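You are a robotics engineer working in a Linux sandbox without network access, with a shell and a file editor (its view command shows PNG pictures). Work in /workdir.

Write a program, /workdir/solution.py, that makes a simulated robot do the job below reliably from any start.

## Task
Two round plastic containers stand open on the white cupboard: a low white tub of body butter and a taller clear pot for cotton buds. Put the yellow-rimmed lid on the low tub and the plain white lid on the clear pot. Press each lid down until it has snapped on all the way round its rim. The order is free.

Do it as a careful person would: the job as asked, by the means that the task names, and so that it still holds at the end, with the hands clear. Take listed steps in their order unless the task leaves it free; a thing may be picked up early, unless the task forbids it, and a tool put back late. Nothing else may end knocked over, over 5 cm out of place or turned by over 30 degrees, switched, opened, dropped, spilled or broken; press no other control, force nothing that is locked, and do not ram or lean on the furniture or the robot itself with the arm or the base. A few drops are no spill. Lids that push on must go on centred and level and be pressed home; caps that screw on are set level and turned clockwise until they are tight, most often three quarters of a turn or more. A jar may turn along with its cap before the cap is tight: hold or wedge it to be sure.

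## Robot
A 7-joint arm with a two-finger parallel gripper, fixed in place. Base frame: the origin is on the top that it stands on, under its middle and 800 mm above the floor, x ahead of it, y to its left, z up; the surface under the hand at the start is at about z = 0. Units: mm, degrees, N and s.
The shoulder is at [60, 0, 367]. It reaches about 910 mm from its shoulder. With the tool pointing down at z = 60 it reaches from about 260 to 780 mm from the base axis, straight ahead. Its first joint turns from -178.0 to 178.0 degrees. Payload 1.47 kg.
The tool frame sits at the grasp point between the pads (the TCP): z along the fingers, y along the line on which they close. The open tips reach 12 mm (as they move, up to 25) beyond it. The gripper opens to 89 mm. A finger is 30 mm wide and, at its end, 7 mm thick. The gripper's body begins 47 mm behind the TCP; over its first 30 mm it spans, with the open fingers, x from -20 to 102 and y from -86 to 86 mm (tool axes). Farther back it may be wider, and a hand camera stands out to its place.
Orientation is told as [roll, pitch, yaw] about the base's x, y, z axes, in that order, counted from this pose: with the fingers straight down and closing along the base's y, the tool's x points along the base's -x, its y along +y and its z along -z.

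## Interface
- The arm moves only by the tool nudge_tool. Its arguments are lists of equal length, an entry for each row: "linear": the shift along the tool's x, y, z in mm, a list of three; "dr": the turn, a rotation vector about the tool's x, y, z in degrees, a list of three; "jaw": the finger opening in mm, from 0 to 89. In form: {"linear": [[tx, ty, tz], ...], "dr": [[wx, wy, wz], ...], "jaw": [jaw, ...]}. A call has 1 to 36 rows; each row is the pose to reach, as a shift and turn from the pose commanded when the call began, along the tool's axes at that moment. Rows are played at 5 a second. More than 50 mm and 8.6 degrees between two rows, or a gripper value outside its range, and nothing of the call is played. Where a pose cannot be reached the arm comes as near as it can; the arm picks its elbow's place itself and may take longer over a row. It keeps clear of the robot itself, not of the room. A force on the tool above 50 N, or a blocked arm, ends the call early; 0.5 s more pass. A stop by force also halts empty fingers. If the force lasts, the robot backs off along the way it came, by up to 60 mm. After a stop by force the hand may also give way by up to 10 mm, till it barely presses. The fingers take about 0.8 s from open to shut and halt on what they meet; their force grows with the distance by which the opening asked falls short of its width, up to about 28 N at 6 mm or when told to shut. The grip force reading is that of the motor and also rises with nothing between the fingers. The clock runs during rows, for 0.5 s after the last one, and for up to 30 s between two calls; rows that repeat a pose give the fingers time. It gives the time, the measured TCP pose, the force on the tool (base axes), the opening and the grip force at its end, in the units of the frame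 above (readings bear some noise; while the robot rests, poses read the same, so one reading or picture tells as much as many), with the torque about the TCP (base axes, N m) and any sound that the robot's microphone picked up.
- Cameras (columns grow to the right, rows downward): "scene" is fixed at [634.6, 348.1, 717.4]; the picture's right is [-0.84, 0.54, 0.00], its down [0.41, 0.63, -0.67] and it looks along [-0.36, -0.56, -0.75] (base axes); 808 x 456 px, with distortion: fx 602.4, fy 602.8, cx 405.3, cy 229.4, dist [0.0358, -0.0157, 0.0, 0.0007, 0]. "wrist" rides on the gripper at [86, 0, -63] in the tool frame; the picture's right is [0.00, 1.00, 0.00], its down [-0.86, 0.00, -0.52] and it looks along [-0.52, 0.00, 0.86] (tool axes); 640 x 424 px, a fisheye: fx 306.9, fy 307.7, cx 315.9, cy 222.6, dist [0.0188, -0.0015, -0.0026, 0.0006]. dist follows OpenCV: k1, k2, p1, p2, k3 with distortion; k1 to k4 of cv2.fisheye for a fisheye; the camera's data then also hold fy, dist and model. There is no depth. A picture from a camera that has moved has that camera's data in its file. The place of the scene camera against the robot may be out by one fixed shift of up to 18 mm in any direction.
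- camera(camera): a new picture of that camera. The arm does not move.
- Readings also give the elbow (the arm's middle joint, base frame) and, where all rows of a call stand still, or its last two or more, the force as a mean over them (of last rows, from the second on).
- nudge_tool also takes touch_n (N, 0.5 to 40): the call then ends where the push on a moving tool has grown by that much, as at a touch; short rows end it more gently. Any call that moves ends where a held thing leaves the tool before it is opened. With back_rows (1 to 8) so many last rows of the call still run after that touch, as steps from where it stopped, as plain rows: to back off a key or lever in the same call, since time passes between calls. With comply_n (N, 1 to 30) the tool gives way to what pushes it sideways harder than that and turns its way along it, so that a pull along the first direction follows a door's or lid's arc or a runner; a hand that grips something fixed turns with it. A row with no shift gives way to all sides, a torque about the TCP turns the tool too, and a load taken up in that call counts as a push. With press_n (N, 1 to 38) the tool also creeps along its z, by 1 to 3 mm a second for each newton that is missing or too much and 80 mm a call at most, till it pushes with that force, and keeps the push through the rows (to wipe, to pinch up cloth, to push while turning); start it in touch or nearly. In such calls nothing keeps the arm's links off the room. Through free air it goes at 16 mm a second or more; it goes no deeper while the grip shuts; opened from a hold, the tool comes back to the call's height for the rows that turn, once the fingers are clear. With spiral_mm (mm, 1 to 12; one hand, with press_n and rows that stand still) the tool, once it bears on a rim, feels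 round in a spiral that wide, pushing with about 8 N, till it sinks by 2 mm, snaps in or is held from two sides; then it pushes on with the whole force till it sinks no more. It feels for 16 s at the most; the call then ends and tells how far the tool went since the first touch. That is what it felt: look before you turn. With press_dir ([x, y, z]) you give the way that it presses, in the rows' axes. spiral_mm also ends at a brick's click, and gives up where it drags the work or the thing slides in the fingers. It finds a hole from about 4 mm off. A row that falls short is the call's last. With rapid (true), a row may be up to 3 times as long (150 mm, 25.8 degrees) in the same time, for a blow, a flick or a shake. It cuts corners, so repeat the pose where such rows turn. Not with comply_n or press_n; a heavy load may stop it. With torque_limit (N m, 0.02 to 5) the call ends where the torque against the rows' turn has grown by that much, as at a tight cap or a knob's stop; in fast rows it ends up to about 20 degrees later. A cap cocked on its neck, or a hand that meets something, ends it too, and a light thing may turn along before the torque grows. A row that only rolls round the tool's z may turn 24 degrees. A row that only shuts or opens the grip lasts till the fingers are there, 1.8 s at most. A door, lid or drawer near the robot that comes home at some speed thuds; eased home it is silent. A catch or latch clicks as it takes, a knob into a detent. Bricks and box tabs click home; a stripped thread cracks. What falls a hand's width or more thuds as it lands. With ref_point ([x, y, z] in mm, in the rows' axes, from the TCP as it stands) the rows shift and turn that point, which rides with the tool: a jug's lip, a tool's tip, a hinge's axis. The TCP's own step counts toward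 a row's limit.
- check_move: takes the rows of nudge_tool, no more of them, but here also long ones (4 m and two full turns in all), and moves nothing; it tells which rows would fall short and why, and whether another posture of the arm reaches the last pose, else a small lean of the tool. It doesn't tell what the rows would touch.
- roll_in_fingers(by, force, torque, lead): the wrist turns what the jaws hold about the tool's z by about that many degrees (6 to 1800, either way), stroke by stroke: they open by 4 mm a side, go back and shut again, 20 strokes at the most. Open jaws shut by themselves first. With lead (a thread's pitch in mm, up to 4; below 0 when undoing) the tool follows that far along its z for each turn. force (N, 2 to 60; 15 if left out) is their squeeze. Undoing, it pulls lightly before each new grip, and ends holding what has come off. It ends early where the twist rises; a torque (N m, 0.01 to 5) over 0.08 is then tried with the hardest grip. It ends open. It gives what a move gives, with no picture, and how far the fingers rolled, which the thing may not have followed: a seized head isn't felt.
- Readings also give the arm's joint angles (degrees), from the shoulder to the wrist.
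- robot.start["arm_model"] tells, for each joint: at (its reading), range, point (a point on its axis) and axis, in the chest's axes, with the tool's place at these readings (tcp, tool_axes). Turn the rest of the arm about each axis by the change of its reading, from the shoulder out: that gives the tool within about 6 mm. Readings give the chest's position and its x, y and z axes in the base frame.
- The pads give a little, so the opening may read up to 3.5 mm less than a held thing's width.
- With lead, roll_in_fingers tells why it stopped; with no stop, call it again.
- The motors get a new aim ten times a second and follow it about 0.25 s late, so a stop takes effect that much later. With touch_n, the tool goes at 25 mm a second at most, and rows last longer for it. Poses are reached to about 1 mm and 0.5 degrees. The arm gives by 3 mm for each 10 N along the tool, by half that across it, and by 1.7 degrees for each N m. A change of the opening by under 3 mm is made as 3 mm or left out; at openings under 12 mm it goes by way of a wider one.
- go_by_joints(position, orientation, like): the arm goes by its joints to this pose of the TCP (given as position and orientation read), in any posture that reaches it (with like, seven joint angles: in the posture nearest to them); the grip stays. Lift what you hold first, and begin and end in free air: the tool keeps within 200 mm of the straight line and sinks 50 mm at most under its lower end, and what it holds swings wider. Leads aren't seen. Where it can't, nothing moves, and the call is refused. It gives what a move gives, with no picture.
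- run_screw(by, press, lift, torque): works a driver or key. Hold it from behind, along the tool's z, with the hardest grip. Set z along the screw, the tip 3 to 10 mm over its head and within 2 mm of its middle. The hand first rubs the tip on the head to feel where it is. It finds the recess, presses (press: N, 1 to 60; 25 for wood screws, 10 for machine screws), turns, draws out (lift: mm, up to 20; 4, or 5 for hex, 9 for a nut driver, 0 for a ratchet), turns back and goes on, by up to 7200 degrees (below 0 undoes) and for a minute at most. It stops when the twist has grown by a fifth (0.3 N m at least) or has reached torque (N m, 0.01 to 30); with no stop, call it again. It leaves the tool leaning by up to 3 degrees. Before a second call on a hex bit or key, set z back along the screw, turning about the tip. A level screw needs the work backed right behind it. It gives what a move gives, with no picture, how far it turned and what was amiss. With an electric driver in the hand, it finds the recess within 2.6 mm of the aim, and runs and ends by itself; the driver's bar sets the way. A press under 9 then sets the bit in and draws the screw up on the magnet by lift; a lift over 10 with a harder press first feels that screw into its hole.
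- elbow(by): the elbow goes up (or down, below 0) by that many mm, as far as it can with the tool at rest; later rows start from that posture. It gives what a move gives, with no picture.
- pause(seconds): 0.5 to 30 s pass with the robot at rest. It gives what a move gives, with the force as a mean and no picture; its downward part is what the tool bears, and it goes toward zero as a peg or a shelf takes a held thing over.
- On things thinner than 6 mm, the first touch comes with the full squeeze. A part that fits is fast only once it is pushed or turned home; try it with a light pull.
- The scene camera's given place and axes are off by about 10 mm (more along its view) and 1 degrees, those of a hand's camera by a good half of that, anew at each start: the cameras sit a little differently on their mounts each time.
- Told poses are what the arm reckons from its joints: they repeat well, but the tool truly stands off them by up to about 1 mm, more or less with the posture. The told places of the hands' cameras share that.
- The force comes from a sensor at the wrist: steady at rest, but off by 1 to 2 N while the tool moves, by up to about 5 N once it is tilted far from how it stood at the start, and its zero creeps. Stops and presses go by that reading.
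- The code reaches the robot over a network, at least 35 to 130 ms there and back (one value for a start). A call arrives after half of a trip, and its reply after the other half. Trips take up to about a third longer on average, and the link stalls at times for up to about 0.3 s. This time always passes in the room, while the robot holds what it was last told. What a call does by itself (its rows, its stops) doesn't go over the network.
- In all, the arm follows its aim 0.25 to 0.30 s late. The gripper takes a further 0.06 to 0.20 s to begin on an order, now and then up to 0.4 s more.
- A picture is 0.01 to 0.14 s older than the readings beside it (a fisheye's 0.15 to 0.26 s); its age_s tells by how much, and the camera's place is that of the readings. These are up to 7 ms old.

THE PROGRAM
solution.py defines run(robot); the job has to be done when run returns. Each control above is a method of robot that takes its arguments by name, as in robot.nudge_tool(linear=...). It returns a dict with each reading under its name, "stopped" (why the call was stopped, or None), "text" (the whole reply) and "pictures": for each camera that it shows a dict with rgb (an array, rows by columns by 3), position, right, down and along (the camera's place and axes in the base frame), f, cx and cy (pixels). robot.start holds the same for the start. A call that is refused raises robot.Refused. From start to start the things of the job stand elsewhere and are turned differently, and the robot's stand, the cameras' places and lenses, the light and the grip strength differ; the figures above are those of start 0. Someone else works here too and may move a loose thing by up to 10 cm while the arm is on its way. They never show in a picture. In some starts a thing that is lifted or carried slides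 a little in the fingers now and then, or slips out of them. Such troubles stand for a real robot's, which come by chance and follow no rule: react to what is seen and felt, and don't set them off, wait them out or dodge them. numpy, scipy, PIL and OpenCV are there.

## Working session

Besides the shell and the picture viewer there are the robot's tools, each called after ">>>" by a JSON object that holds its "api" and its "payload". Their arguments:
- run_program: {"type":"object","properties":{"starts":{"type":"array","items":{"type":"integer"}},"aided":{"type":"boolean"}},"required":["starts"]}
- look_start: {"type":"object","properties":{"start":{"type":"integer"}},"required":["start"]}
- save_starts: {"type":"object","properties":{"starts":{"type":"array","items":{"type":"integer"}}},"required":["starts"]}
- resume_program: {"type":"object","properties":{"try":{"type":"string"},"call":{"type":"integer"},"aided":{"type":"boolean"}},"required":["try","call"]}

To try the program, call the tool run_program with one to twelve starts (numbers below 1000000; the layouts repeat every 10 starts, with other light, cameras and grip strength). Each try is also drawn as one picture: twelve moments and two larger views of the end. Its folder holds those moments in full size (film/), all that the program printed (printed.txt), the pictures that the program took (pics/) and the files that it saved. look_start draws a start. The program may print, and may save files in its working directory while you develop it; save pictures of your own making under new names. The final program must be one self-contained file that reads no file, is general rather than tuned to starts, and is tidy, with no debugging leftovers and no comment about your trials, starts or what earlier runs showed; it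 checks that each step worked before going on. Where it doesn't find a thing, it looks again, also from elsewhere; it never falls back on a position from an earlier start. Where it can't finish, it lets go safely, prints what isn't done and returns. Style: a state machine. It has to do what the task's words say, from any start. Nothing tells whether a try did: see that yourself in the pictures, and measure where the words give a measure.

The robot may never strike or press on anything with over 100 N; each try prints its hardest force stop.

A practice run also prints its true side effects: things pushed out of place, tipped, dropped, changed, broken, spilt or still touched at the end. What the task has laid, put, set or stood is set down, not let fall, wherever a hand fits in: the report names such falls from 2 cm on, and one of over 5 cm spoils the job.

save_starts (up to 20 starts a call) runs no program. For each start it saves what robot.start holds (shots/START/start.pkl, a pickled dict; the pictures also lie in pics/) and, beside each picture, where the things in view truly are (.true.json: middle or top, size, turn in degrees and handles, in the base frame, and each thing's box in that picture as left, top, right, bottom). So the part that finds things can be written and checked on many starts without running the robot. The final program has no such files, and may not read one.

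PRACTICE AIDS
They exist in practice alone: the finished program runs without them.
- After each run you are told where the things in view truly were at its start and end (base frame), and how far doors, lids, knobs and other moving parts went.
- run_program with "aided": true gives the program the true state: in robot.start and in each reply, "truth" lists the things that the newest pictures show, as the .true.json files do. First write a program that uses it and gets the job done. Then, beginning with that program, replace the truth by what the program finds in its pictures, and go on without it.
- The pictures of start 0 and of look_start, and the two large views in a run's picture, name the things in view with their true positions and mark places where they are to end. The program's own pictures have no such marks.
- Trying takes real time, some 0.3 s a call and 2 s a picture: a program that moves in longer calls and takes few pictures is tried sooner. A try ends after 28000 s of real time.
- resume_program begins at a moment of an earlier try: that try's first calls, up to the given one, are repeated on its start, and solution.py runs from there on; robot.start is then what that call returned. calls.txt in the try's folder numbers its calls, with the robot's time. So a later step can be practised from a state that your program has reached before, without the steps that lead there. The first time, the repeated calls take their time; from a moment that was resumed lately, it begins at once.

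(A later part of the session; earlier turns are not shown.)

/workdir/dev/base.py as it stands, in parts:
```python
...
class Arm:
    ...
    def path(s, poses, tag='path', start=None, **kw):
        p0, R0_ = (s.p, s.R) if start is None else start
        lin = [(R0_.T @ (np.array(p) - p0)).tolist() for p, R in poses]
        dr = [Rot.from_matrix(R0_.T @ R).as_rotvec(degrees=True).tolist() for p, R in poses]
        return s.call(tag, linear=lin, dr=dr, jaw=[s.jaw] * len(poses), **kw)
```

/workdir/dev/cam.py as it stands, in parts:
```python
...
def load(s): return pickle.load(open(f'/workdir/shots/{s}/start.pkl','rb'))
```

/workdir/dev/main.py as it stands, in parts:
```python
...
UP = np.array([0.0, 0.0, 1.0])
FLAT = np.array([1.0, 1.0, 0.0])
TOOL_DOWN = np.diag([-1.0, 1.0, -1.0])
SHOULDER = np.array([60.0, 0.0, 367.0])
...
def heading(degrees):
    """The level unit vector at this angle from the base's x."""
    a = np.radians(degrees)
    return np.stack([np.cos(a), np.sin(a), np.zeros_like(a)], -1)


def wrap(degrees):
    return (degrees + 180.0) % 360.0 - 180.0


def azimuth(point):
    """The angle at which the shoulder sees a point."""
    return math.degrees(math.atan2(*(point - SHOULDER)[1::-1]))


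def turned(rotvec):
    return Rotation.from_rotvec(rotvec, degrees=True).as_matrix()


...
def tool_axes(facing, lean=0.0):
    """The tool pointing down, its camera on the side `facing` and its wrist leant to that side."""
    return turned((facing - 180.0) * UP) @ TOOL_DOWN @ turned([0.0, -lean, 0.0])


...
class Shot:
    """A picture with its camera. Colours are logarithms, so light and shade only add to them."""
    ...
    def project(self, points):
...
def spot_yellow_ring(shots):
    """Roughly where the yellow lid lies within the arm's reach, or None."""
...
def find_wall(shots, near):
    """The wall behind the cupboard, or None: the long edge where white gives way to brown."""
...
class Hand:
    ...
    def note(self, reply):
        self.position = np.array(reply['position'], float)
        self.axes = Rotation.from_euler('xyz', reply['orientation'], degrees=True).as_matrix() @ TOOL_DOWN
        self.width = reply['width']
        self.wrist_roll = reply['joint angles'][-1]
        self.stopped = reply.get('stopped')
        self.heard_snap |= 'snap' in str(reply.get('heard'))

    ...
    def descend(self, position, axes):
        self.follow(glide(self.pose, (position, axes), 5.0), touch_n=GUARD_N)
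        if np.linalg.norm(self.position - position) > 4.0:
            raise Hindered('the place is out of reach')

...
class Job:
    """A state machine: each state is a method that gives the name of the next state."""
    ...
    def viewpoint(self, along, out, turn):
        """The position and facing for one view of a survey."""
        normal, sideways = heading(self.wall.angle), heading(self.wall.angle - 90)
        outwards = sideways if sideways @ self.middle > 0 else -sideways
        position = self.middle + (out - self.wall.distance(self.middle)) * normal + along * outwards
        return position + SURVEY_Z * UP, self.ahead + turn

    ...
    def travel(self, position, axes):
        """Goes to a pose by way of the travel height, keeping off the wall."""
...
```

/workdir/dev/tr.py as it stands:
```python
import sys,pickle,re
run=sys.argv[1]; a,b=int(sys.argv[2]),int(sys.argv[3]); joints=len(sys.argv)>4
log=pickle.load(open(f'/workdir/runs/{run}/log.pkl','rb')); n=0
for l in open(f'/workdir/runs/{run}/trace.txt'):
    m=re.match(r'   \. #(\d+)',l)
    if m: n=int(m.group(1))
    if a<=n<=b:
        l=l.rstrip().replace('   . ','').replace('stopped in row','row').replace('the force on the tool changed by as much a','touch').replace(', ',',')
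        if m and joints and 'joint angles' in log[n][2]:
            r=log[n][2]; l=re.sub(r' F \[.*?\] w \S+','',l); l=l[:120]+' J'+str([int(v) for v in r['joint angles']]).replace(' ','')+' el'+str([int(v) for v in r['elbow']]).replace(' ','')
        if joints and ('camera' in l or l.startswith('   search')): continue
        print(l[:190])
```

View /workdir/dev/v.png

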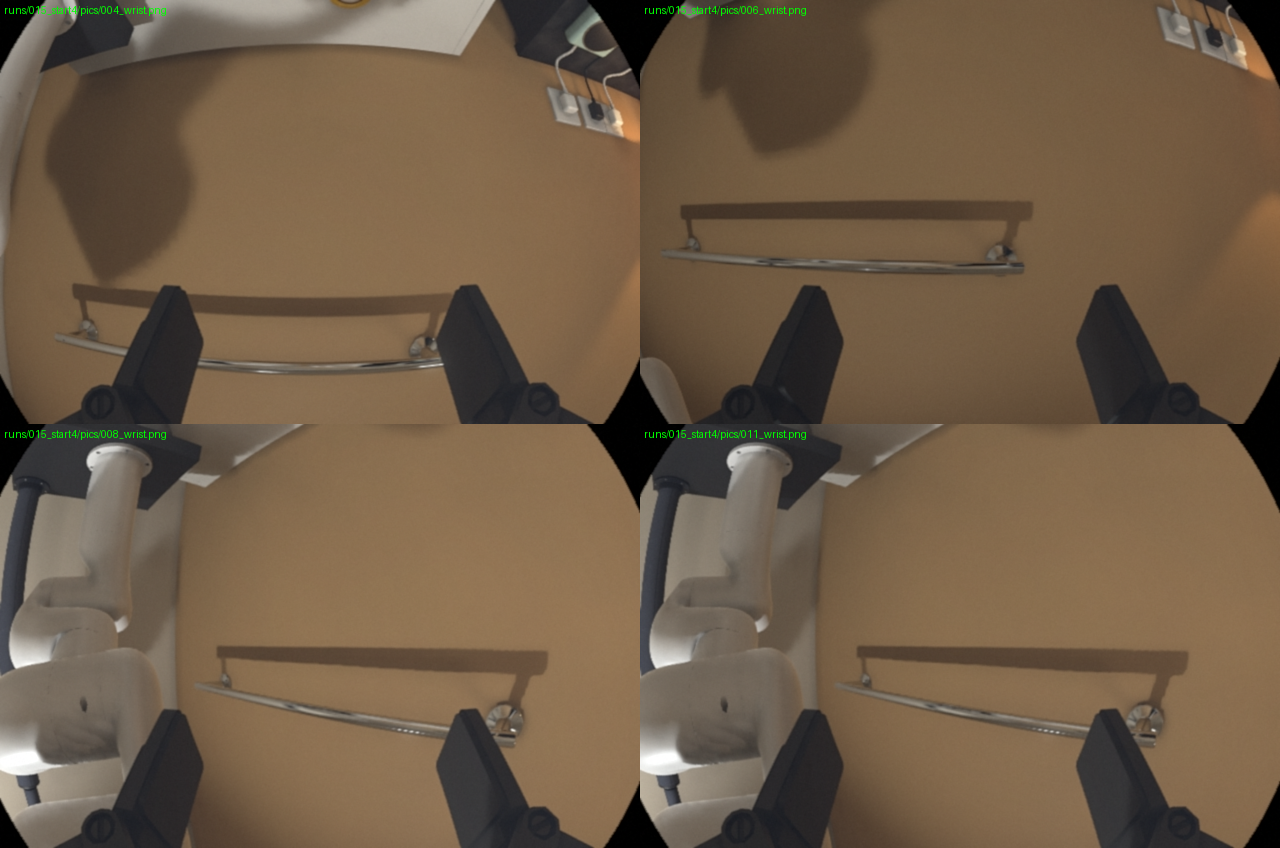

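```bash
cd /workdir; cat > dev/rail.py <<'E'
import sys,pickle; sys.path.insert(0,'/workdir/dev')
from main import *
np.set_printoptions(precision=1,suppress=True,linewidth=170)
log=pickle.load(open('/workdir/runs/015_start4/log.pkl','rb'))
me=np.array([-2.23,2.38,8.38,-0.1,0.32,-0.02])
S=[Shot(r['pictures']['wrist'],me) for n,kw,r,w in log if n=='camera' and 'wrist' in r['pictures']]
for name,obs in (('left end',[(0,55,335),(1,21,252),(2,196,261)]),('right end',[(1,383,268),(2,514,318)]),('right rose',[(0,425,345),(1,361,254),(2,505,298)]),('left rose',[(0,88,327),(1,53,244),(2,224,256)])):
    f=least_squares(lambda p: np.concatenate([S[i].project(p[None])[0]-(u,v) for i,u,v in obs]),np.array([300.,-250,500])); print(name,f.x,f.fun)
def fk(model,q):
    R,t=np.eye(3),np.zeros(3); out=[]
    for a,p,ax,v in zip(model['at'],model['point'],model['axis'],q):
        p=np.array(p); Rj=turned(np.array(ax)*(v-a))
        out.append((R@p+t+[0,0,367],R@np.array(ax)))
        t=t+R@(p-Rj@p); R=R@Rj
    return out,R@np.array(model['tcp'])+t+[0,0,367]
B=[];F=[]
for s,foot,ang in ((4,None,90),(5,None,135),(7,None,90)):
    log=pickle.load(open(f'/workdir/runs/014_start{s}/log.pkl','rb')); m=log[0][2]['arm_model']
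    lid={4:[450,-150,0],5:[424.3,212.1,0],7:[450,-150,0]}[s]
    for i,(n,kw,r,who) in enumerate(log):
        if 'joint angles' not in r or n=='camera': continue
        J,tcp=fk(m,r['joint angles']); e,ax=J[3]; fa=J[4][1]
        Rw=turned([0,0,90-ang]); tr=lambda p:Rw@(p-lid)+[450,-150,0]
        rec=(tr(e),Rw@np.column_stack([fa,ax,np.cross(fa,ax)]),tr(J[4][0]),s,i)
        (B if r.get('stopped') and 'blocked' in r['stopped'] else F).append(rec)
pickle.dump((B,F),open('/workdir/dev/blocked.pkl','wb'))
rail=np.array([f.x[1],f.x[2]])
for e,A,w,s,i in B: print(s,i,'elbow',e,'wrist',w,'j4 axis',A[:,1].round(2))
print(A.T@(w-e))
E
python3 dev/rail.py
```

```text
left end [ -30.2 -233.6  524.2] [-0.3  0.4  0.3  0.   0.  -0.6]
right end [ 584.5 -224.7  524. ] [ 0.1  0.3 -0.1 -0.2]
right rose [ 567.  -289.3  517.2] [ 0.2  2.1  0.7  2.2 -0.3 -3.4]
left rose [   1.9 -291.2  513.3] [ 0.3  0.6 -0.8  0.2  0.6 -1.1]
4 30 elbow [220.2 -82.2 604.1] wrist [ 385.1 -133.7  298.4] j4 axis [0.4 0.9 0.1]
4 43 elbow [183.1 -95.8 620.6] wrist [ 381.4 -145.9  335.2] j4 axis [0.4 0.9 0.1]
4 56 elbow [ 155.1 -110.4  626.6] wrist [ 381.7 -151.9  361.6] j4 axis [0.4 0.9 0.2]
4 69 elbow [ 151.2 -112.5  627.2] wrist [ 380.9 -152.5  364.6] j4 axis [0.4 0.9 0.2]
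4 82 elbow [ 158.7 -108.   626.3] wrist [ 379.7 -151.5  356.9] j4 axis [0.4 0.9 0.2]
4 95 elbow [ 158.5 -108.1  626.3] wrist [ 380.1 -151.8  357.4] j4 axis [0.4 0.9 0.2]
4 110 elbow [230.9 -89.  594. ] wrist [391.7 -46.9 284.6] j4 axis [0.2 0.9 0.2]
4 125 elbow [ 225.4 -102.9  592.1] wrist [392.  -49.8 287.6] j4 axis [0.2 0.9 0.3]
4 146 elbow [ 229.1 -101.6  590. ] wrist [400.5 -68.2 285.3] j4 axis [0.2 0.9 0.2]
4 158 elbow [ 192.7 -109.8  609.8] wrist [409.3 -68.2 336.5] j4 axis [0.2 0.9 0.3]
4 171 elbow [ 192.2 -110.2  609.9] wrist [410.4 -68.2 337.9] j4 axis [0.2 0.9 0.3]
4 184 elbow [ 202.9 -106.5  605.5] wrist [408.4 -68.  323.4] j4 axis [0.2 0.9 0.3]
4 197 elbow [ 193.1 -109.6  609.7] wrist [409.2 -68.7 336. ] j4 axis [0.2 0.9 0.3]
4 210 elbow [196.4 -97.5 613. ] wrist [409.1 -63.9 335.6] j4 axis [0.2 0.9 0.3]
5 14 elbow [227.5 -88.8 595.5] wrist [ 380.4 -126.7  281.7] j4 axis [0.2 1.  0. ]
5 27 elbow [ 190.4 -101.9  618.4] wrist [ 376.4 -139.6  323. ] j4 axis [0.3 1.  0.1]
5 40 elbow [ 169.3 -116.   626.1] wrist [ 377.3 -147.3  344.9] j4 axis [0.3 0.9 0.1]
5 53 elbow [ 140.4 -140.2  630.5] wrist [ 375.5 -157.7  370.3] j4 axis [0.3 0.9 0.2]
7 23 elbow [276.2 -75.5 557.3] wrist [ 510.8 -167.5  312.8] j4 axis [ 0.3  0.9 -0. ]
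7 32 elbow [282.  -63.5 555. ] wrist [ 515.5 -159.4  311. ] j4 axis [ 0.3  0.9 -0.1]
7 42 elbow [282.2 -75.  550.4] wrist [ 521.7 -168.7  311.3] j4 axis [ 0.3  0.9 -0. ]
7 66 elbow [248.6 -92.5 578. ] wrist [ 525.3 -179.   379.8] j4 axis [0.4 0.9 0.1]
[342.5   0.   77.4]
```

```bash
cd /workdir; python3 - <<'E'
import pickle,numpy as np
from scipy.optimize import least_squares
np.set_printoptions(precision=1,suppress=True,linewidth=170)
B,F=pickle.load(open('dev/blocked.pkl','rb'))
def dist(p,recs):
    out=[]
    for e,A,w,s,i in recs:
        pts=e+np.linspace(p[:3],p[3:6],15)@A.T
        out.append(np.hypot(pts[:,1]+230,pts[:,2]-524).min())
    return np.array(out)
for x0 in ([0,-80,0,150,-80,77,60],[0,-100,0,100,-100,50,45],[80,-70,40,200,-40,77,70]):
    f=least_squares(lambda p:np.concatenate([dist(p,B)-p[6],np.minimum(dist(p,F)-p[6],0),0.02*(p-x0)]),np.array(x0,float),loss='soft_l1',f_scale=2)
    print(f.x,dist(f.x,B)-f.x[6],np.sort(dist(f.x,F)-f.x[6])[:8])
E
python3 dev/tr.py 014_start7 14 45 | cut -c1-150; python3 dev/tr.py 014_start5 115 135 | cut -c1-150
```

```text
[ -51.4 -184.7   38.5  126.  -120.3  -69.6    7. ] [17.4 11.3  0.7 -0.7  3.   2.9 -0.   5.8  3.2  2.3  2.6  0.2  2.2  1.4 -0.3 -2.9 -1.1 14.5  1.8 10.8  0.4 -0.4] [-5.2 -5.2 -5.1 -2.7 -2.3 -1.8 -1.6 -0.9]
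[ 36.4 -86.5   8.   84.1 -67.7  77.5  53.1] [ 0.2 -0.2 -0.1 -0.2 -0.3 -0.1 12.2 -0.1 -0.8 -0.4 -0.5 -0.2 -0.5 11.7  0.1 -0.   0.3  0.9 -0.6 12.4 -0.2 -1.3] [-0.6 -0.6 -0.4 -0.3 -0.1 -0.1  0.5  1.3]
[ 75.7 -55.9  79.1 130.9  -3.5 147.6  66.5] [ 0.2 -0.1  0.3  0.1  0.1  0.2 15.5  3.2 -1.9 -1.  -1.  -1.4 -1.  11.4 -0.3  0.9  0.5 -1.1 -0.5 12.5 -0.5 -0.3] [-1.7 -0.8  0.3  1.1  1.3  1.6  1.6  2.8]
#14 descend   t32 [450.0,-148.0,21.4] [0.0,-7.8,-88.0] F [0.1,-0.2,-0.2] w 88.9
#15 set_jaw   t34 [450.1,-148.0,21.5] [0.1,-7.8,-88.0] F [0.1,-0.2,0.1] w 72.0
#16 rise      t35 [449.9,-147.6,33.6] [0.0,-7.8,-88.0] F [0.1,0.3,-0.3] w 72.0
STATE aim
   roomiest 92 wall 90.5 room 9 things 115
#17 travel    t39 [585.3,-224.5,170.0] [0.0,-7.8,-88.0] F [0.3,-0.1,-0.2] w 72.0
#18 camera jar[585,-226,25]/0 pot[612,69,46]/0 lid[585,-227,153]/0 cap[450,0,6]/0
   see_held_lid True grip [ 0.2 -0.1 21.6 -0.   7.6] at [ 585.3 -227.3  148.5] tilt 0.2 sup 0.74
   locate low tub [ 585.  -226.6    0. ] sup 0.61
#19 descend   t45 [585.1,-223.5,99.0] [0.0,-7.8,-88.0] F [0.1,-0.2,-0.5] w 72.0
#20 camera jar[585,-226,25]/0 pot[612,69,46]/0 lid[585,-226,82]/0 cap[450,0,6]/0
   see_held_lid True grip [-0.   0.2 22.   0.   7.6] at [ 585.4 -226.5   77.2] tilt 0.2 sup 0.74
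   locate low tub [ 584.8 -226.5    0. ] sup 0.53
STATE seat
#21 descend   t48 [584.3,-215.8,83.8] [0.0,-19.1,-88.1] F [-0.1,-0.1,-0.2] w 72.0
#22 seat      t51 [584.8,-220.2,73.4] [0.1,-19.7,-87.7] F [-0.1,0.3,-0.5] w 72.0
#23 seat      t53 [590.3,-216.0,71.9] [0.5,-8.9,-87.0] F [-0.2,-0.1,-0.1] w 71.3 STOP row 8: the arm was blocked (forearm on something
#24 camera jar[589,-223,25]/0 pot[612,69,46]/0 lid[591,-218,56]/1 cap[450,0,6]/0
   see_held_lid True grip [ 0.1  0.3 21.4 -0.2  7.6] at [ 591.  -219.2   50.7] tilt 1.5 sup 0.72
#25 rise      t56 [589.3,-217.9,101.0] [0.4,-8.9,-87.2] F [0.0,0.1,-0.2] w 71.3
STATE aim
   roomiest 92 wall 90.5 room 9 things 115
#26 travel    t58 [584.7,-223.5,170.0] [-0.3,-7.5,-87.9] F [0.1,-0.1,-0.2] w 71.3
#27 camera jar[589,-223,25]/0 pot[612,69,46]/0 lid[585,-225,154]/0 cap[450,0,6]/0
   see_held_lid True grip [ 0.1  0.2 21.3 -0.2  7.5] at [ 584.9 -226.2  148.9] tilt 0.1 sup 0.74
   locate low tub [ 589.2 -223.5    0. ] sup 0.65
#28 descend   t64 [588.9,-221.2,98.2] [-0.3,-7.5,-87.9] F [0.1,0.2,-0.2] w 71.3
#29 camera jar[589,-223,25]/0 pot[612,69,46]/0 lid[589,-223,82]/0 cap[450,0,6]/0
   see_held_lid True grip [-0.1  0.3 21.4 -0.2  7.5] at [ 589.2 -224.1   77. ] tilt 0.1 sup 0.75
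   locate low tub [ 589.5 -223.4    0. ] sup 0.65
STATE seat
#30 descend   t66 [589.0,-212.2,84.7] [-0.2,-19.6,-88.1] F [0.0,-0.2,-0.3] w 71.3
#31 seat      t69 [589.6,-217.3,72.8] [-0.2,-19.6,-88.2] F [0.2,-0.3,-0.5] w 71.3
#32 seat      t72 [594.6,-213.0,71.5] [0.5,-9.5,-87.0] F [0.3,0.0,-0.3] w 71.3 STOP row 8: the arm was blocked (forearm on something
#33 camera jar[593,-221,25]/0 pot[612,69,46]/0 lid[595,-215,55]/2 cap[450,0,6]/0
   see_held_lid True grip [ 0.2 -0.  21.4 -0.2  7.6] at [ 595.  -216.3   50.3] tilt 2.1 sup 0.73
#34 rise      t75 [594.7,-213.1,101.8] [0.5,-9.5,-87.0] F [0.0,0.0,-0.2] w 71.3
STATE aim
   roomiest 92 wall 90.5 room 12 things 116
#35 travel    t77 [589.7,-220.1,170.4] [-0.3,-7.3,-88.0] F [-0.2,0.2,-0.3] w 71.3
#36 camera jar[593,-221,25]/0 pot[612,69,46]/0 lid[589,-222,154]/0 cap[450,0,6]/0
   see_held_lid True grip [ 0.   0.1 21.7 -0.2  7.5] at [ 589.8 -222.8  148.8] tilt 0.2 sup 0.74
   locate low tub [ 593.7 -221.8    0. ] sup 0.64
#37 descend   t83 [593.4,-220.1,98.0] [0.0,-7.6,-88.1] F [-0.0,0.2,-0.1] w 71.3
#38 camera jar[593,-221,25]/0 pot[612,69,46]/0 lid[593,-222,82]/0 cap[450,0,6]/0
   see_held_lid True grip [-0.1  0.1 21.6 -0.2  7.5] at [ 593.6 -223.1   76.6] tilt 0.2 sup 0.75
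   locate low tub [ 593.9 -221.8    0. ] sup 0.52
STATE seat
#39 descend   t85 [593.5,-210.4,84.0] [-0.3,-19.6,-87.6] F [0.3,-0.1,-0.0] w 71.3
#40 seat      t87 [593.9,-215.9,73.1] [-0.3,-19.6,-88.2] F [0.3,0.2,0.0] w 71.3
#41 seat      t90 [598.3,-215.2,70.5] [0.2,-7.4,-87.2] F [0.5,1.7,-0.7] w 71.3
#42 feel_down t92 [601.1,-216.8,70.8] [0.7,-7.8,-87.2] F [0.2,0.2,0.1] w 71.3 STOP row 8: the arm was blocked (forearm on something
#43 camera jar[599,-218,25]/0 pot[612,69,46]/0 lid[601,-219,55]/1 cap[450,0,6]/0
   see_held_lid True grip [ 0.1  0.2 21.2 -0.3  7.6] at [ 601.7 -219.5   49.8] tilt 1.0 sup 0.75
#44 rise      t95 [600.6,-217.9,100.3] [0.6,-7.8,-87.3] F [-0.1,0.2,-0.0] w 71.3
STATE put_down
   roomiest 92 wall 90.5 room 86 things 42
#45 travel    t98 [450.0,-148.3,169.4] [-0.5,-7.4,-88.1] F [-0.1,0.2,-0.3] w 71.3
#115 push_down t231 [542.2,303.9,78.1] [0.0,0.0,-44.9] F [0.2,0.4,-0.4] w 0.0
#116 descend   t233 [566.6,303.8,85.2] [0.0,0.0,-44.9] F [0.1,0.5,-0.6] w 0.0
#117 feel_down t236 [567.0,304.2,77.3] [0.0,0.0,-44.9] F [0.3,0.3,-0.1] w 0.0 STOP row 9: touch
#118 push_down t238 [567.7,304.2,76.6] [0.9,-0.1,-44.8] F [-2.4,-0.5,17.6] w 0.0
#119 push_down t240 [567.6,304.0,77.1] [-0.1,0.0,-44.9] F [-0.1,0.2,0.5] w 0.0
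#120 descend   t242 [567.1,328.9,84.9] [0.3,0.2,-45.4] F [0.3,0.5,-0.5] w 0.0
#121 feel_down t244 [567.9,329.3,77.2] [0.3,0.2,-45.4] F [0.0,0.4,0.3] w 0.0 STOP row 9: touch
#122 push_down t247 [567.9,329.2,76.7] [1.4,0.1,-45.4] F [-1.9,-0.3,17.5] w 0.0
#123 push_down t249 [567.5,329.2,77.2] [0.3,0.3,-45.4] F [-0.1,0.5,0.6] w 0.0
#124 rise      t250 [567.2,328.8,97.5] [0.3,0.2,-45.4] F [0.1,0.3,-0.4] w 0.0
#125 set_jaw   t252 [567.2,328.8,97.3] [0.3,0.3,-45.4] F [0.2,0.3,-0.6] w 88.8
STATE inspect
   roomiest 135 wall 135.0 room 37 things 93
#126 travel    t254 [554.3,317.3,169.8] [0.0,0.0,-44.9] F [-0.1,0.1,-0.6] w 88.8
#127 camera jar[556,315,25]/0 pot[362,447,46]/0 lid[556,315,48]/0 cap[318,318,6]/0
#128 descend   t257 [554.7,315.8,114.9] [0.0,0.0,-44.9] F [0.2,0.2,-0.6] w 88.8
#129 camera jar[556,315,25]/0 pot[362,447,46]/0 lid[556,315,48]/0 cap[318,318,6]/0
   locate_freely yellow-rimmed lid [556.3 315.7  44.2] tilt 0.3 sup 0.95
#130 rise      t259 [555.1,315.8,170.2] [0.0,0.0,-44.9] F [0.1,0.2,-0.5] w 88.8
STATE survey
#131 travel    t264 [207.2,285.4,290.4] [0.0,-0.2,-19.9] F [-0.0,0.0,-0.3] w 88.8
#132 camera jar[556,315,25]/0 pot[362,447,46]/0 cap[318,318,6]/0 lid[556,315,48]/0
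#133 travel    t268 [341.7,419.3,288.6] [-0.2,0.1,-80.0] F [0.3,0.4,-0.4] w 88.8
#134 camera jar[556,315,25]/0 pot[362,447,46]/0 cap[318,318,6]/0 lid[556,315,48]/0
#135 travel    t271 [420.1,342.1,291.2] [-0.1,0.1,-20.3] F [0.1,0.1,-0.4] w 88.8
```

```bash
cd /workdir; cat > dev/e8.py <<'E'

def run(robot):
    job = Job(robot); hand = job.hand
    shots = [Shot(p) for p in robot.start['pictures'].values()]
    job.middle = spot_yellow_ring(shots); job.wall = find_wall(shots, job.middle); job.ahead = job.wall.angle
    def show(tag, r=None):
        r = r or robot.log[-1][2]; e = np.array(r['elbow']) - SHOULDER; az = azimuth(hand.position)
        print('  ', tag, hand.position, 'fwd %.0f lat %.0f z %.0f' % (e @ heading(az), e @ heading(az + 90), e[2]), [int(v) for v in r['joint angles']], hand.stopped or '')
    show('start')
    position, facing = job.viewpoint(0, 340, -10)
    az = azimuth(position)
    like = [az + 90, 25, -90, 135, 25, 55, float(wrap(az - facing)) - 25] if az < 30 else [az - 90, -25, 90, 135, 25, 55, float(wrap(az - facing)) - 25]
    hand.note(robot.go_by_joints(position=position.tolist(), orientation=Rotation.from_matrix(tool_axes(facing) @ TOOL_DOWN).as_euler('xyz', degrees=True).tolist(), like=like)); show('joints')
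    for rep in range(2):
        for v in ((-40, 340, 10), (100, 340, -45), (100, 230, 10), (-40, 230, -45)):
            p, f = job.viewpoint(*v); job.travel(p, tool_axes(f)); show('view')
    job.travel(job.middle + 170 * UP, tool_axes(job.ahead - 20)); show('over lid')
    for by in (-20, 20):
        hand.note(robot.elbow(by=by)); show(f'elbow {by}')
    hand.descend(job.middle + 40 * UP, hand.axes); show('down')
    for along, out in ((170, 65), (-130, 90), (170, 300), (-130, 280)):
        p, f = job.viewpoint(along, out, -25); job.travel(p * FLAT + 170 * UP, tool_axes(f)); show('over')
        hand.descend(p * FLAT + (64 if out < 100 else 125) * UP, hand.axes); show('down')
E
cat dev/main.py dev/e8.py dev/shim.py > solution.py
python3 - <<'E'
import sys; sys.path.insert(0,'/workdir/dev')
from main import *
import pickle
np.set_printoptions(precision=1,suppress=True,linewidth=170)
for s in range(40):
    st=pickle.load(open(f'/workdir/shots/{s}/start.pkl','rb'))
    if s<20: print(s,[int(v) for v in st['position']],[int(v) for v in st['elbow']],[int(v) for v in st['joint angles']])
log=pickle.load(open('/workdir/runs/015_start4/log.pkl','rb'))
S=[Shot(r['pictures']['wrist']) for n,kw,r,w in log if n=='camera' and 'wrist' in r['pictures']]
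f=least_squares(lambda p:S[2].project(np.array([[p[0],p[1],10.]]))[0]-(30,486-424),[0,100]); print('pole foot',f.x)
S=Shot(pickle.load(open('/workdir/shots/0/start.pkl','rb'))['pictures']['scene'])
f=least_squares(lambda p:S.project(np.array([[p[0],p[1],5.]]))[0]-(765,222),[0,100]); print('pole foot',f.x)
E
```

```text
0 [382, -16, 377] [39, 227, 558] [-74, -56, 48, 133, 38, 90, 138]
1 [429, 304, 371] [101, 34, 660] [33, 0, 6, 109, 0, 70, -140]
2 [545, -62, 277] [148, 10, 650] [27, 8, -35, 117, 5, 56, 168]
3 [279, -157, 285] [-27, 121, 624] [-49, -40, 13, 157, 9, 62, 135]
4 [457, -68, 315] [140, 215, 557] [-98, -53, 68, 127, 49, 82, 130]
5 [250, 326, 343] [28, -28, 660] [51, -18, 7, 132, 2, 65, -122]
6 [462, -23, 268] [124, 234, 539] [86, 56, -105, 131, 55, 78, 134]
7 [442, -135, 282] [173, 193, 562] [-107, -50, 73, 130, 50, 76, 121]
8 [387, 58, 374] [13, -147, 622] [60, -38, -38, 134, -23, 78, -146]
9 [356, -165, 348] [27, 102, 645] [-59, -29, 26, 138, 13, 69, 138]
10 [477, 239, 278] [133, 31, 654] [9, 5, 21, 119, -2, 55, -148]
11 [417, 199, 314] [72, -25, 663] [58, -11, -27, 130, -6, 60, -145]
12 [433, 291, 317] [108, 35, 659] [30, 1, 7, 116, 0, 61, -141]
13 [273, -167, 374] [-42, 120, 618] [-47, -42, 6, 144, 4, 77, 136]
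14 [351, -173, 286] [36, 83, 651] [-58, -25, 25, 146, 13, 57, 138]
15 [80, 469, 350] [62, 47, 661] [81, 0, 5, 114, 0, 66, -92]
16 [664, 27, 278] [250, -46, 591] [-21, 32, 32, 86, -18, 67, -166]
17 [351, -173, 304] [33, 91, 648] [-59, -27, 26, 144, 13, 61, 137]
18 [408, 217, 359] [61, -22, 663] [51, -13, -17, 124, -4, 67, -144]
19 [264, -181, 320] [-34, 118, 623] [-49, -40, 6, 152, 4, 68, 134]
pole foot [-291.9  202.8]
pole foot [-197.4  111.6]
```

>>> {"api": "run_program", "payload": {"starts": [6], "aided": true}}

```text
start 6: the program ran to its end; ended at 58 s after 17 calls; force stops 0; side effects: none; picture: runs/016_start6/film.png
truly, at the start (base frame, mm): body butter jar middle [619.0, 102.0, 25.0], turned -78.0 degrees; cotton bud pot middle [644.0, 2.0, 46.0], turned 122.0 degrees; cotton bud pot cap middle [450.0, 50.0, 6.0], turned 180.0 degrees; lid middle [450.0, -100.0, 5.0], turned 180.0 degrees; cotton bud middle [622.0, -4.0, 40.0], turned -76.0 degrees; cotton bud middle [623.0, 10.0, 40.0], turned -112.0 degrees; cotton bud middle [629.0, -16.0, 40.0], turned -40.0 degrees; cotton bud middle [632.0, 21.0, 40.0], turned -148.0 degrees; cotton bud middle [642.0, -21.0, 40.0], turned -4.0 degrees; cotton bud middle [646.0, 25.0, 40.0], turned 176.0 degrees; cotton bud middle [656.0, -18.0, 40.0], turned 32.0 degrees; cotton bud middle [659.0, 19.0, 40.0], turned 140.0 degrees; cotton bud middle [665.0, -7.0, 40.0], turned 68.0 degrees; cotton bud middle [666.0, 7.0, 40.0], turned 104.0 degrees
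truly, at the end (base frame, mm): body butter jar middle [619.0, 102.0, 25.0], turned -78.0 degrees; cotton bud pot middle [644.0, 2.0, 46.0], turned 122.0 degrees; lid middle [450.0, -100.0, 5.0], turned 180.0 degrees; cotton bud pot cap middle [450.0, 50.0, 6.0], turned 180.0 degrees; cotton bud middle [622.0, -4.0, 40.0], turned -76.0 degrees; cotton bud middle [629.0, -16.0, 40.0], turned -40.0 degrees; cotton bud middle [623.0, 10.0, 40.0], turned -112.0 degrees; cotton bud middle [642.0, -21.0, 40.0], turned -4.0 degrees; cotton bud middle [632.0, 21.0, 40.0], turned -148.0 degrees; cotton bud middle [656.0, -18.0, 40.0], turned 32.0 degrees; cotton bud middle [646.0, 25.0, 40.0], turned 176.0 degrees; cotton bud middle [665.0, -7.0, 40.0], turned 68.0 degrees; cotton bud middle [659.0, 19.0, 40.0], turned 140.0 degrees; cotton bud middle [666.0, 7.0, 40.0], turned 104.0 degrees
truly, parts that move: oil warmer switch turns from -12 (shut) to 12 (open) degrees: -12 at the start, -12 to -12 on the way, -12 at the end

Traceback (most recent call last):
<run_path>.Hindered: stopped in row 16: the arm was blocked (forearm on something outside); the commanded pose is now th
```

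```bash
cd /workdir; grep -v "^   \. " runs/016_start6/trace.txt | head -20| cut -c1-150; grep "elbow\|STOP" runs/016_start6/trace.txt | grep "^   \. " | cut -c1-150; python3 - <<'E'
import pickle
log=pickle.load(open('/workdir/runs/016_start6/log.pkl','rb'))
for n,kw,r,w in log:
    if n=='elbow': print(r['text'][:420])
print(log[-1][2]['elbow'],log[-1][2]['joint angles'])
E
```

```text
   start [462.2 -23.  268.5] fwd 51 lat 237 z 172 [86, 56, -105, 131, 55, 78, 134] 
   joints [441.6 111.9 289.7] fwd 2 lat 115 z 275 [129, 25, -117, 134, 26, 60, -87] 
   view [402.  109.  290.2] fwd -32 lat 130 z 266 [139, 31, -127, 140, 27, 63, -108] 
   view [541.9 117.2 290.9] fwd 93 lat 101 z 264 [82, 23, -76, 113, 26, 62, -53] 
   view [546.7   7.1 290.1] fwd 82 lat 57 z 281 [64, 13, -67, 116, 14, 59, -112] 
   view [407.3  -1.  289.9] fwd -48 lat -116 z 270 [50, -31, -46, 143, -25, 61, -27] 
   view [402.3 110.  289.5] fwd -36 lat -111 z 274 [70, -28, -48, 141, -24, 61, -64] 
   view [541.7 116.8 289.6] fwd 90 lat 51 z 279 [69, 13, -59, 114, 13, 59, -44] 
   view [547.4   7.4 290.6] fwd 81 lat 38 z 284 [54, 9, -56, 116, 9, 58, -108] 
   view [407.5  -0.6 290. ] fwd -51 lat -99 z 276 [44, -28, -41, 143, -21, 60, -30] 
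   over lid [452.5 -84.1 170.2] fwd 69 lat 35 z 287 [52, 7, -64, 142, 12, 34, -94] 
   elbow -20 [452.  -84.1 169.9] fwd 69 lat 108 z 269 [69, 21, -80, 140, 34, 40, -110] 
   elbow 20 [452.1 -83.8 169.9] fwd 69 lat 59 z 284 [62, 11, -73, 142, 19, 36, -99] 
   down [452.3 -85.   39.6] fwd 170 lat 109 z 219 [29, 33, -33, 137, 54, 22, -125] 
   over [ 625.3 -152.9  170.9] fwd 202 lat 110 z 189 [23, 43, -47, 97, 36, 56, -105] 
   down [ 626.9 -154.6   64.6] fwd 237 lat 115 z 139 [17, 54, -38, 95, 44, 46, -109] 
   over [ 324.6 -145.8  169.5] fwd -22 lat 101 z 279 [99, 24, -122, 160, 34, 38, -121] 
Traceback (most recent call last):
  File "solution.py", line 946, in run
    _run(spy)
time: 32.8
position: [452.0, -84.1, 169.9]
orientation: [0.1, 0.2, -106.9]
wrist_force: [0.1, 0.1, 0.0]
ft_torque: [-0.03, 0.04, 0.0]
width: 88.7
grasp_force: 0.1
joint angles: [69.3, 21.7, -80.0, 140.9, 34.4, 40.4, -110.6]
elbow: [150.0, 90.9, 636.1]
chest position: [-0.1, 0.1, 367.0]
chest axes: [[1.0, 0.0, 0.0], [0.0, 1.0, 0.0], [0.0, 0.0, 1.0]]
time: 33.9
position: [452.1, -83.8, 169.9]
orientation: [0.0, 0.2, -106.9]
wrist_force: [0.1, 0.0, 0.0]
ft_torque: [0.0, 0.01, 0.0]
width: 88.7
grasp_force: 0.0
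joint angles: [62.2, 11.9, -73.1, 142.1, 19.9, 36.1, -99.9]
elbow: [139.9, 43.0, 650.9]
chest position: [-0.1, 0.1, 367.0]
chest axes: [[1.0, 0.0, 0.0], [0.0, 1.0, 0.0], [0.0, 0.0, 1.0]]
[93.1, -67.0, 654.9] [74.8, -7.6, -109.6, 162.1, -25.6, 16.9, -78.4]
```

```bash
cd /workdir; grep -n "STATE\|Hinder" runs/014_start7/trace.txt | tail -22 | head -3; python3 dev/tr.py 014_start7 92 140 | cut -c1-130 | grep -v "roomiest\|travel\|search"; python3 dev/tr.py 014_start5 139 156 | grep "locate\|search"
```

```text
125:STATE survey
131:Hindered in step survey: stopped in row 7: the held thing left the tool; the commanded pose is now the measured one
132:STATE recover
#92 camera jar[599,-218,25]/0 pot[613,70,46]/0 cap[450,0,6]/0 lid[591,-62,5]/180
#94 camera jar[599,-218,25]/0 pot[613,70,46]/0 cap[450,0,6]/0 lid[591,-62,5]/180
#96 camera jar[599,-218,25]/0 pot[613,70,46]/0 lid[591,-62,5]/180 cap[450,0,6]/0
#98 camera jar[599,-218,25]/0 pot[613,70,46]/0 cap[450,0,6]/0 lid[591,-62,5]/180
STATE pick
#100 camera jar[599,-218,25]/0 pot[613,70,46]/0 cap[450,0,6]/0 lid[591,-62,5]/180
   locate white lid [450.6  -0.3   0. ] sup 0.85
#101 descend   t218 [451.4,-0.1,42.2] [-0.1,-0.1,-88.0] F [0.3,0.2,-0.0] w 88.9
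#102 camera jar[599,-218,25]/0 pot[613,70,46]/0 cap[450,0,6]/0 lid[591,-62,5]/180
   locate white lid [450.3  -0.9   0. ] sup 0.56
   calibrate [-0.6,0.69,13.26,0.13,0.33,0.35]
   locate white lid [450.5  -0.8   0. ] sup 0.82
#103 descend   t220 [449.9,-0.6,20.0] [0.3,-0.1,-88.0] F [0.3,0.2,-0.1] w 88.9
#104 set_jaw   t221 [450.0,-0.5,20.2] [0.3,-0.1,-88.0] F [0.3,0.2,0.4] w 73.4
#105 rise      t222 [450.2,-0.5,32.1] [0.3,-0.1,-88.0] F [0.3,0.1,-0.1] w 73.4
STATE aim
#107 camera jar[599,-218,25]/0 pot[613,70,46]/0 cap[612,69,156]/0 lid[591,-62,5]/180
   see_held_lid True grip [ 0.2  0.5 20.3  0.3 -0.2] at [613.1  68.7 149.6] tilt 0.3 sup 0.85
   locate clear pot [613.3  69.    0. ] sup 0.87
#108 descend   t229 [613.0,68.5,139.5] [0.3,0.5,-88.1] F [0.4,0.3,-0.3] w 73.4
#109 camera jar[599,-218,25]/0 pot[613,70,46]/0 cap[613,69,125]/1 lid[591,-62,5]/180
   see_held_lid True grip [ 0.1  0.7 19.9  0.2 -0.3] at [613.8  68.8 119.6] tilt 0.3 sup 0.83
   locate clear pot [613.6  69.    0. ] sup 0.91
STATE seat
#110 descend   t231 [613.0,76.6,125.9] [-0.1,-11.9,-87.8] F [0.2,-0.1,-0.4] w 73.4
#111 seat      t234 [612.6,71.7,113.6] [0.6,-11.8,-88.0] F [0.4,-0.1,0.0] w 73.4
#112 seat      t236 [613.0,66.0,106.8] [0.1,0.6,-88.2] F [0.2,0.4,-0.3] w 73.4
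#113 feel_down t237 [613.0,65.5,104.7] [0.1,0.6,-88.2] F [0.3,-0.1,0.2] w 73.4 STOP row 4: touch
#114 camera jar[599,-218,25]/0 pot[613,70,46]/0 cap[613,66,97]/0 lid[591,-62,5]/180
   see_held_lid True grip [ 0.5  0.5 13.5 -0.1 -0.5] at [613.5  66.2  91.2] tilt 0.2 sup 0.90
#115 rise      t239 [612.7,65.6,135.2] [-0.1,0.2,-88.1] F [0.2,0.1,-0.2] w 73.4
STATE aim
#117 camera jar[599,-218,25]/0 pot[613,70,46]/0 cap[613,69,162]/0 lid[591,-62,5]/180
   see_held_lid True grip [ 0.1  0.2 14.2 -0.  -0.7] at [613.7  68.6 155.9] tilt 0.1 sup 0.82
   locate clear pot [613.1  68.9   0. ] sup 0.87
#118 descend   t243 [612.6,68.0,136.4] [0.0,0.6,-88.1] F [0.0,-0.1,-0.0] w 73.4
#119 camera jar[599,-218,25]/0 pot[613,70,46]/0 cap[613,69,128]/0 lid[591,-62,5]/180
   see_held_lid True grip [ 0.6  0.5 13.9 -0.  -0.5] at [613.1  68.7 122.5] tilt 0.1 sup 0.89
   locate clear pot [613.3  68.9   0. ] sup 0.89
STATE seat
#120 descend   t246 [611.9,99.6,124.6] [0.0,-11.3,-88.0] F [0.1,-0.1,-0.3] w 73.4
#121 seat      t252 [612.4,69.6,107.6] [0.0,-11.3,-88.0] F [0.5,0.3,-0.5] w 73.4
#122 seat      t254 [613.5,64.6,101.3] [-0.2,0.3,-87.9] F [-0.1,-0.4,2.4] w 73.4
#123 feel_down t256 [613.4,64.8,100.6] [-0.2,0.3,-87.9] F [0.2,0.5,-0.4] w 73.4 STOP row 3: touch
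#124 camera jar[599,-218,25]/0 pot[613,66,46]/0 cap[613,66,96]/0 lid[591,-62,5]/180
   see_held_lid True grip [ 0.6  0.5 10.3 -0.1 -0.6] at [613.8  65.5  90.3] tilt 0.3 sup 0.92
#125 rise      t257 [613.4,65.1,130.9] [-0.2,0.3,-87.9] F [0.3,0.1,-0.1] w 73.4
STATE aim
#127 camera jar[599,-218,25]/0 pot[613,66,46]/0 cap[612,69,166]/0 lid[591,-62,5]/180
   see_held_lid True grip [ 0.5  0.3 10.3 -0.  -0.7] at [612.5  68.6 160.2] tilt 0.4 sup 0.84
   locate clear pot [613.1  65.3   0. ] sup 0.90
#128 descend   t262 [612.9,65.0,136.0] [0.1,0.7,-87.9] F [0.5,0.0,-0.2] w 73.4
#129 camera jar[599,-218,25]/0 pot[613,66,46]/0 cap[613,66,132]/0 lid[591,-62,5]/180
   see_held_lid True grip [ 0.2  0.9 10.  -0.2 -0.6] at [613.8  65.4 126. ] tilt 0.3 sup 0.89
   locate clear pot [613.4  65.3   0. ] sup 0.90
STATE seat
#130 descend   t264 [612.0,94.6,125.4] [-0.2,-11.2,-88.1] F [0.1,0.2,-0.3] w 73.4
#131 seat      t271 [612.4,66.8,103.2] [-0.2,-11.2,-88.1] F [0.6,0.6,-0.2] w 73.4
#132 seat      t273 [612.9,60.8,97.1] [-0.1,0.8,-87.9] F [0.5,0.5,-0.3] w 73.4
#133 feel_down t276 [613.0,60.1,93.3] [-0.1,0.6,-87.9] F [0.1,0.1,0.6] w 73.4 STOP row 9: touch
#134 camera jar[599,-218,25]/0 pot[613,62,46]/0 cap[613,61,89]/0 lid[591,-62,5]/180
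   see_held_lid True grip [ 0.8  0.8 10.3 -0.2 -0.6] at [613.7  61.1  83. ] tilt 0.1 sup 0.91
STATE release
#135 set_jaw   t277 [612.9,60.1,93.3] [-0.1,0.6,-87.9] F [0.3,0.1,0.1] w 88.9
STATE inspect
#137 camera jar[599,-218,25]/0 pot[613,62,46]/0 cap[613,61,89]/0 lid[591,-62,5]/180
#138 descend   t281 [614.2,61.2,154.4] [0.1,-0.1,-88.3] F [0.3,0.0,-0.5] w 88.9
#139 camera jar[599,-218,25]/0 pot[613,62,46]/0 cap[613,61,89]/0 lid[591,-62,5]/180
   locate_freely white lid [613.2  61.2  83.7] tilt 0.9 sup 0.78
STATE press
#140 set_jaw   t283 [614.1,61.2,154.5] [0.1,-0.1,-88.3] F [0.3,0.1,-0.5] w 0.0
   locate white lid [318.9 318.7   0. ] sup 0.82
   locate white lid [318.2 318.3   0. ] sup 0.52
   search yellow-rimmed lid [555.3 315.5  44.8] sup 0.94
   search white lid [318.3 318.8   0. ] sup 0.91
   search clear pot [362.4 447.5   0. ] sup 0.80
   locate white lid [318.8 318.9   0. ] sup 0.84
   locate white lid [318.3 318.4   0. ] sup 0.50
```

```bash
cd /workdir; python3 dev/tr.py 014_start7 141 166 | cut -c1-130 | grep -v "roomiest\|travel\|search\|descend"; for s in 1 5; do grep -B1 "snap" runs/014_start$s/trace.txt | grep "#" | cut -c1-170; done; python3 dev/tr.py 014_start7 60 72 | cut -c1-130
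```

```text
#142 feel_down t287 [613.3,61.7,119.0] [0.1,-0.1,-87.8] F [0.6,0.3,0.1] w 0.0 STOP row 7: touch snap
#143 push_down t289 [613.8,61.8,118.2] [0.9,-0.1,-87.8] F [-2.2,-0.6,18.3] w 0.0
#144 push_down t291 [614.1,61.1,120.1] [0.1,-0.1,-87.8] F [0.4,0.1,-0.3] w 0.0
#146 feel_down t295 [612.8,79.6,119.0] [0.0,-0.1,-88.3] F [0.5,0.1,0.2] w 0.0 STOP row 9: touch
#147 push_down t297 [613.0,80.0,118.4] [0.9,-0.2,-88.3] F [-1.5,-0.7,18.0] w 0.0
#148 push_down t299 [613.5,79.2,120.1] [0.0,-0.1,-88.3] F [0.5,0.0,-0.2] w 0.0
#150 feel_down t303 [594.8,61.1,118.9] [0.1,-0.1,-87.8] F [0.8,0.2,0.3] w 0.0 STOP row 7: touch
#151 push_down t306 [595.0,61.3,118.3] [0.8,-0.2,-87.7] F [-2.6,-0.9,18.9] w 0.0
#152 push_down t307 [596.1,60.3,120.9] [0.0,-0.1,-87.8] F [0.5,0.0,-0.3] w 0.0
#154 feel_down t312 [614.0,43.5,118.9] [0.0,-0.1,-87.8] F [0.3,-0.2,0.4] w 0.0 STOP row 7: touch
#155 push_down t314 [614.4,43.5,118.5] [0.9,0.1,-87.7] F [-2.0,-1.3,18.4] w 0.0
#156 push_down t316 [613.9,43.7,120.9] [0.0,0.2,-87.8] F [0.2,0.1,-0.1] w 0.0
#158 feel_down t320 [632.1,62.1,118.9] [0.1,0.2,-88.2] F [0.2,0.1,0.4] w 0.0 STOP row 8: touch
#159 push_down t322 [632.7,61.7,118.5] [1.1,0.2,-88.3] F [-0.7,-1.2,17.6] w 0.0
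#160 push_down t324 [632.7,61.8,119.2] [0.1,0.2,-88.2] F [0.5,0.0,0.5] w 0.0
#161 rise      t326 [632.5,62.0,139.4] [0.1,0.2,-88.2] F [0.4,-0.0,-0.1] w 0.0
#162 set_jaw   t327 [632.5,62.0,139.3] [0.1,0.2,-88.2] F [0.5,0.1,-0.2] w 88.9
STATE inspect
#164 camera jar[599,-218,25]/0 pot[613,62,46]/0 cap[613,61,89]/0 lid[591,-62,5]/180
#166 camera jar[599,-218,25]/0 pot[613,62,46]/0 cap[613,61,89]/0 lid[591,-62,5]/180
   locate_freely white lid [613.7  60.7  80.6] tilt 8.2 sup 0.64
STATE press
   . #33 feel_down t63 [643.4, -126.9, 78.8] [0.0, -0.1, -88.1] F [0.4, -0.5, 0.6] w 0.0 STOP stopped in row 7: the force on the tool changed by as much a 
   . #34 push_down t65 [643.2, -126.6, 76.9] [0.9, -0.3, -88.1] F [-2.3, 0.4, 17.4] w 0.0  snap
   . #90 feel_down t173 [555.2, -24.9, 119.5] [0.1, -0.1, -88.2] F [-0.2, -0.7, 1.3] w 0.0 STOP stopped in row 8: the force on the tool changed by as much a 
   . #91 push_down t175 [555.7, -24.5, 117.7] [0.8, -0.2, -88.1] F [-3.0, -0.2, 18.4] w 0.0  snap
   . #115 rise      t219 [555.6, -24.1, 169.6] [0.3, 0.2, -87.7] F [-0.3, -0.4, 0.7] w 88.8  
   . #105 feel_down t210 [554.6, 317.3, 78.4] [0.1, -0.1, -44.9] F [0.1, 0.6, 0.2] w 0.0 STOP stopped in row 8: the force on the tool changed by as much a 
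   . #106 push_down t212 [554.6, 316.9, 76.7] [1.0, -0.2, -44.8] F [-3.2, -0.2, 17.4] w 0.0  snap
   . #236 rise      t483 [286.3, 207.5, 170.2] [-0.1, 0.1, -80.0] F [-0.0, 0.3, -1.1] w 88.8  
#60 camera jar[599,-218,25]/0 pot[612,69,46]/0 lid[450,-151,5]/0 cap[450,0,6]/0
   locate yellow-rimmed lid [ 450.9 -150.9    0. ] sup 0.89
   calibrate [-0.42,0.81,12.64,0.16,0.33,0.34]
   locate yellow-rimmed lid [ 451.2 -150.9    0. ] sup 0.89
#61 descend   t138 [451.4,-148.7,21.0] [0.0,-5.8,-88.0] F [0.2,0.2,-0.1] w 88.9
#62 set_jaw   t140 [451.4,-148.7,21.1] [0.0,-5.8,-88.0] F [0.1,0.3,0.1] w 70.9
#63 rise      t141 [451.5,-148.3,33.1] [0.0,-5.8,-88.0] F [-0.2,0.2,-0.3] w 70.9
STATE aim
   roomiest 92 wall 90.5 room 12 things 121
#64 travel    t145 [599.2,-215.5,170.2] [0.3,-6.1,-88.0] F [0.3,-0.0,-0.3] w 70.9
#65 camera jar[599,-218,25]/0 pot[612,69,46]/0 lid[599,-217,154]/0 cap[450,0,6]/0
   see_held_lid True grip [-0.4  0.7 21.7  0.   5.7] at [ 600.1 -218.2  148.7] tilt 0.5 sup 0.74
   locate low tub [ 599.3 -217.8    0. ] sup 0.64
#66 descend   t150 [605.4,-217.5,137.4] [1.0,-6.3,-88.0] F [-0.1,0.0,0.1] w 70.9 STOP row 12: the arm was blocked (forearm on some
Hindered in step aim: row 12: the arm was blocked (forearm on something outside); the commanded pose is now the measured one
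STATE recover
#67 rise      t151 [604.0,-218.3,160.7] [0.8,-6.3,-88.1] F [-0.0,0.1,-0.2] w 70.9
STATE survey
#68 travel    t157 [355.8,54.5,289.2] [0.2,0.0,-62.8] F [0.0,0.2,0.1] w 70.9
#69 camera jar[599,-218,25]/0 pot[612,69,46]/0 lid[356,54,270]/6 cap[450,0,6]/0
#70 travel    t160 [545.7,57.0,289.8] [0.0,-0.1,-123.0] F [0.4,0.2,-0.2] w 70.9
#71 camera jar[599,-218,25]/0 pot[612,69,46]/0 lid[545,57,271]/6 cap[450,0,6]/0
#72 travel    t162 [547.1,-10.4,289.6] [0.1,0.1,-86.3] F [-0.2,0.3,-0.3] w 60.1 STOP row 7: the held thing left the tool; the comm
Hindered in step survey: row 7: the held thing left the tool; the commanded pose is now the measured one
STATE recover
```

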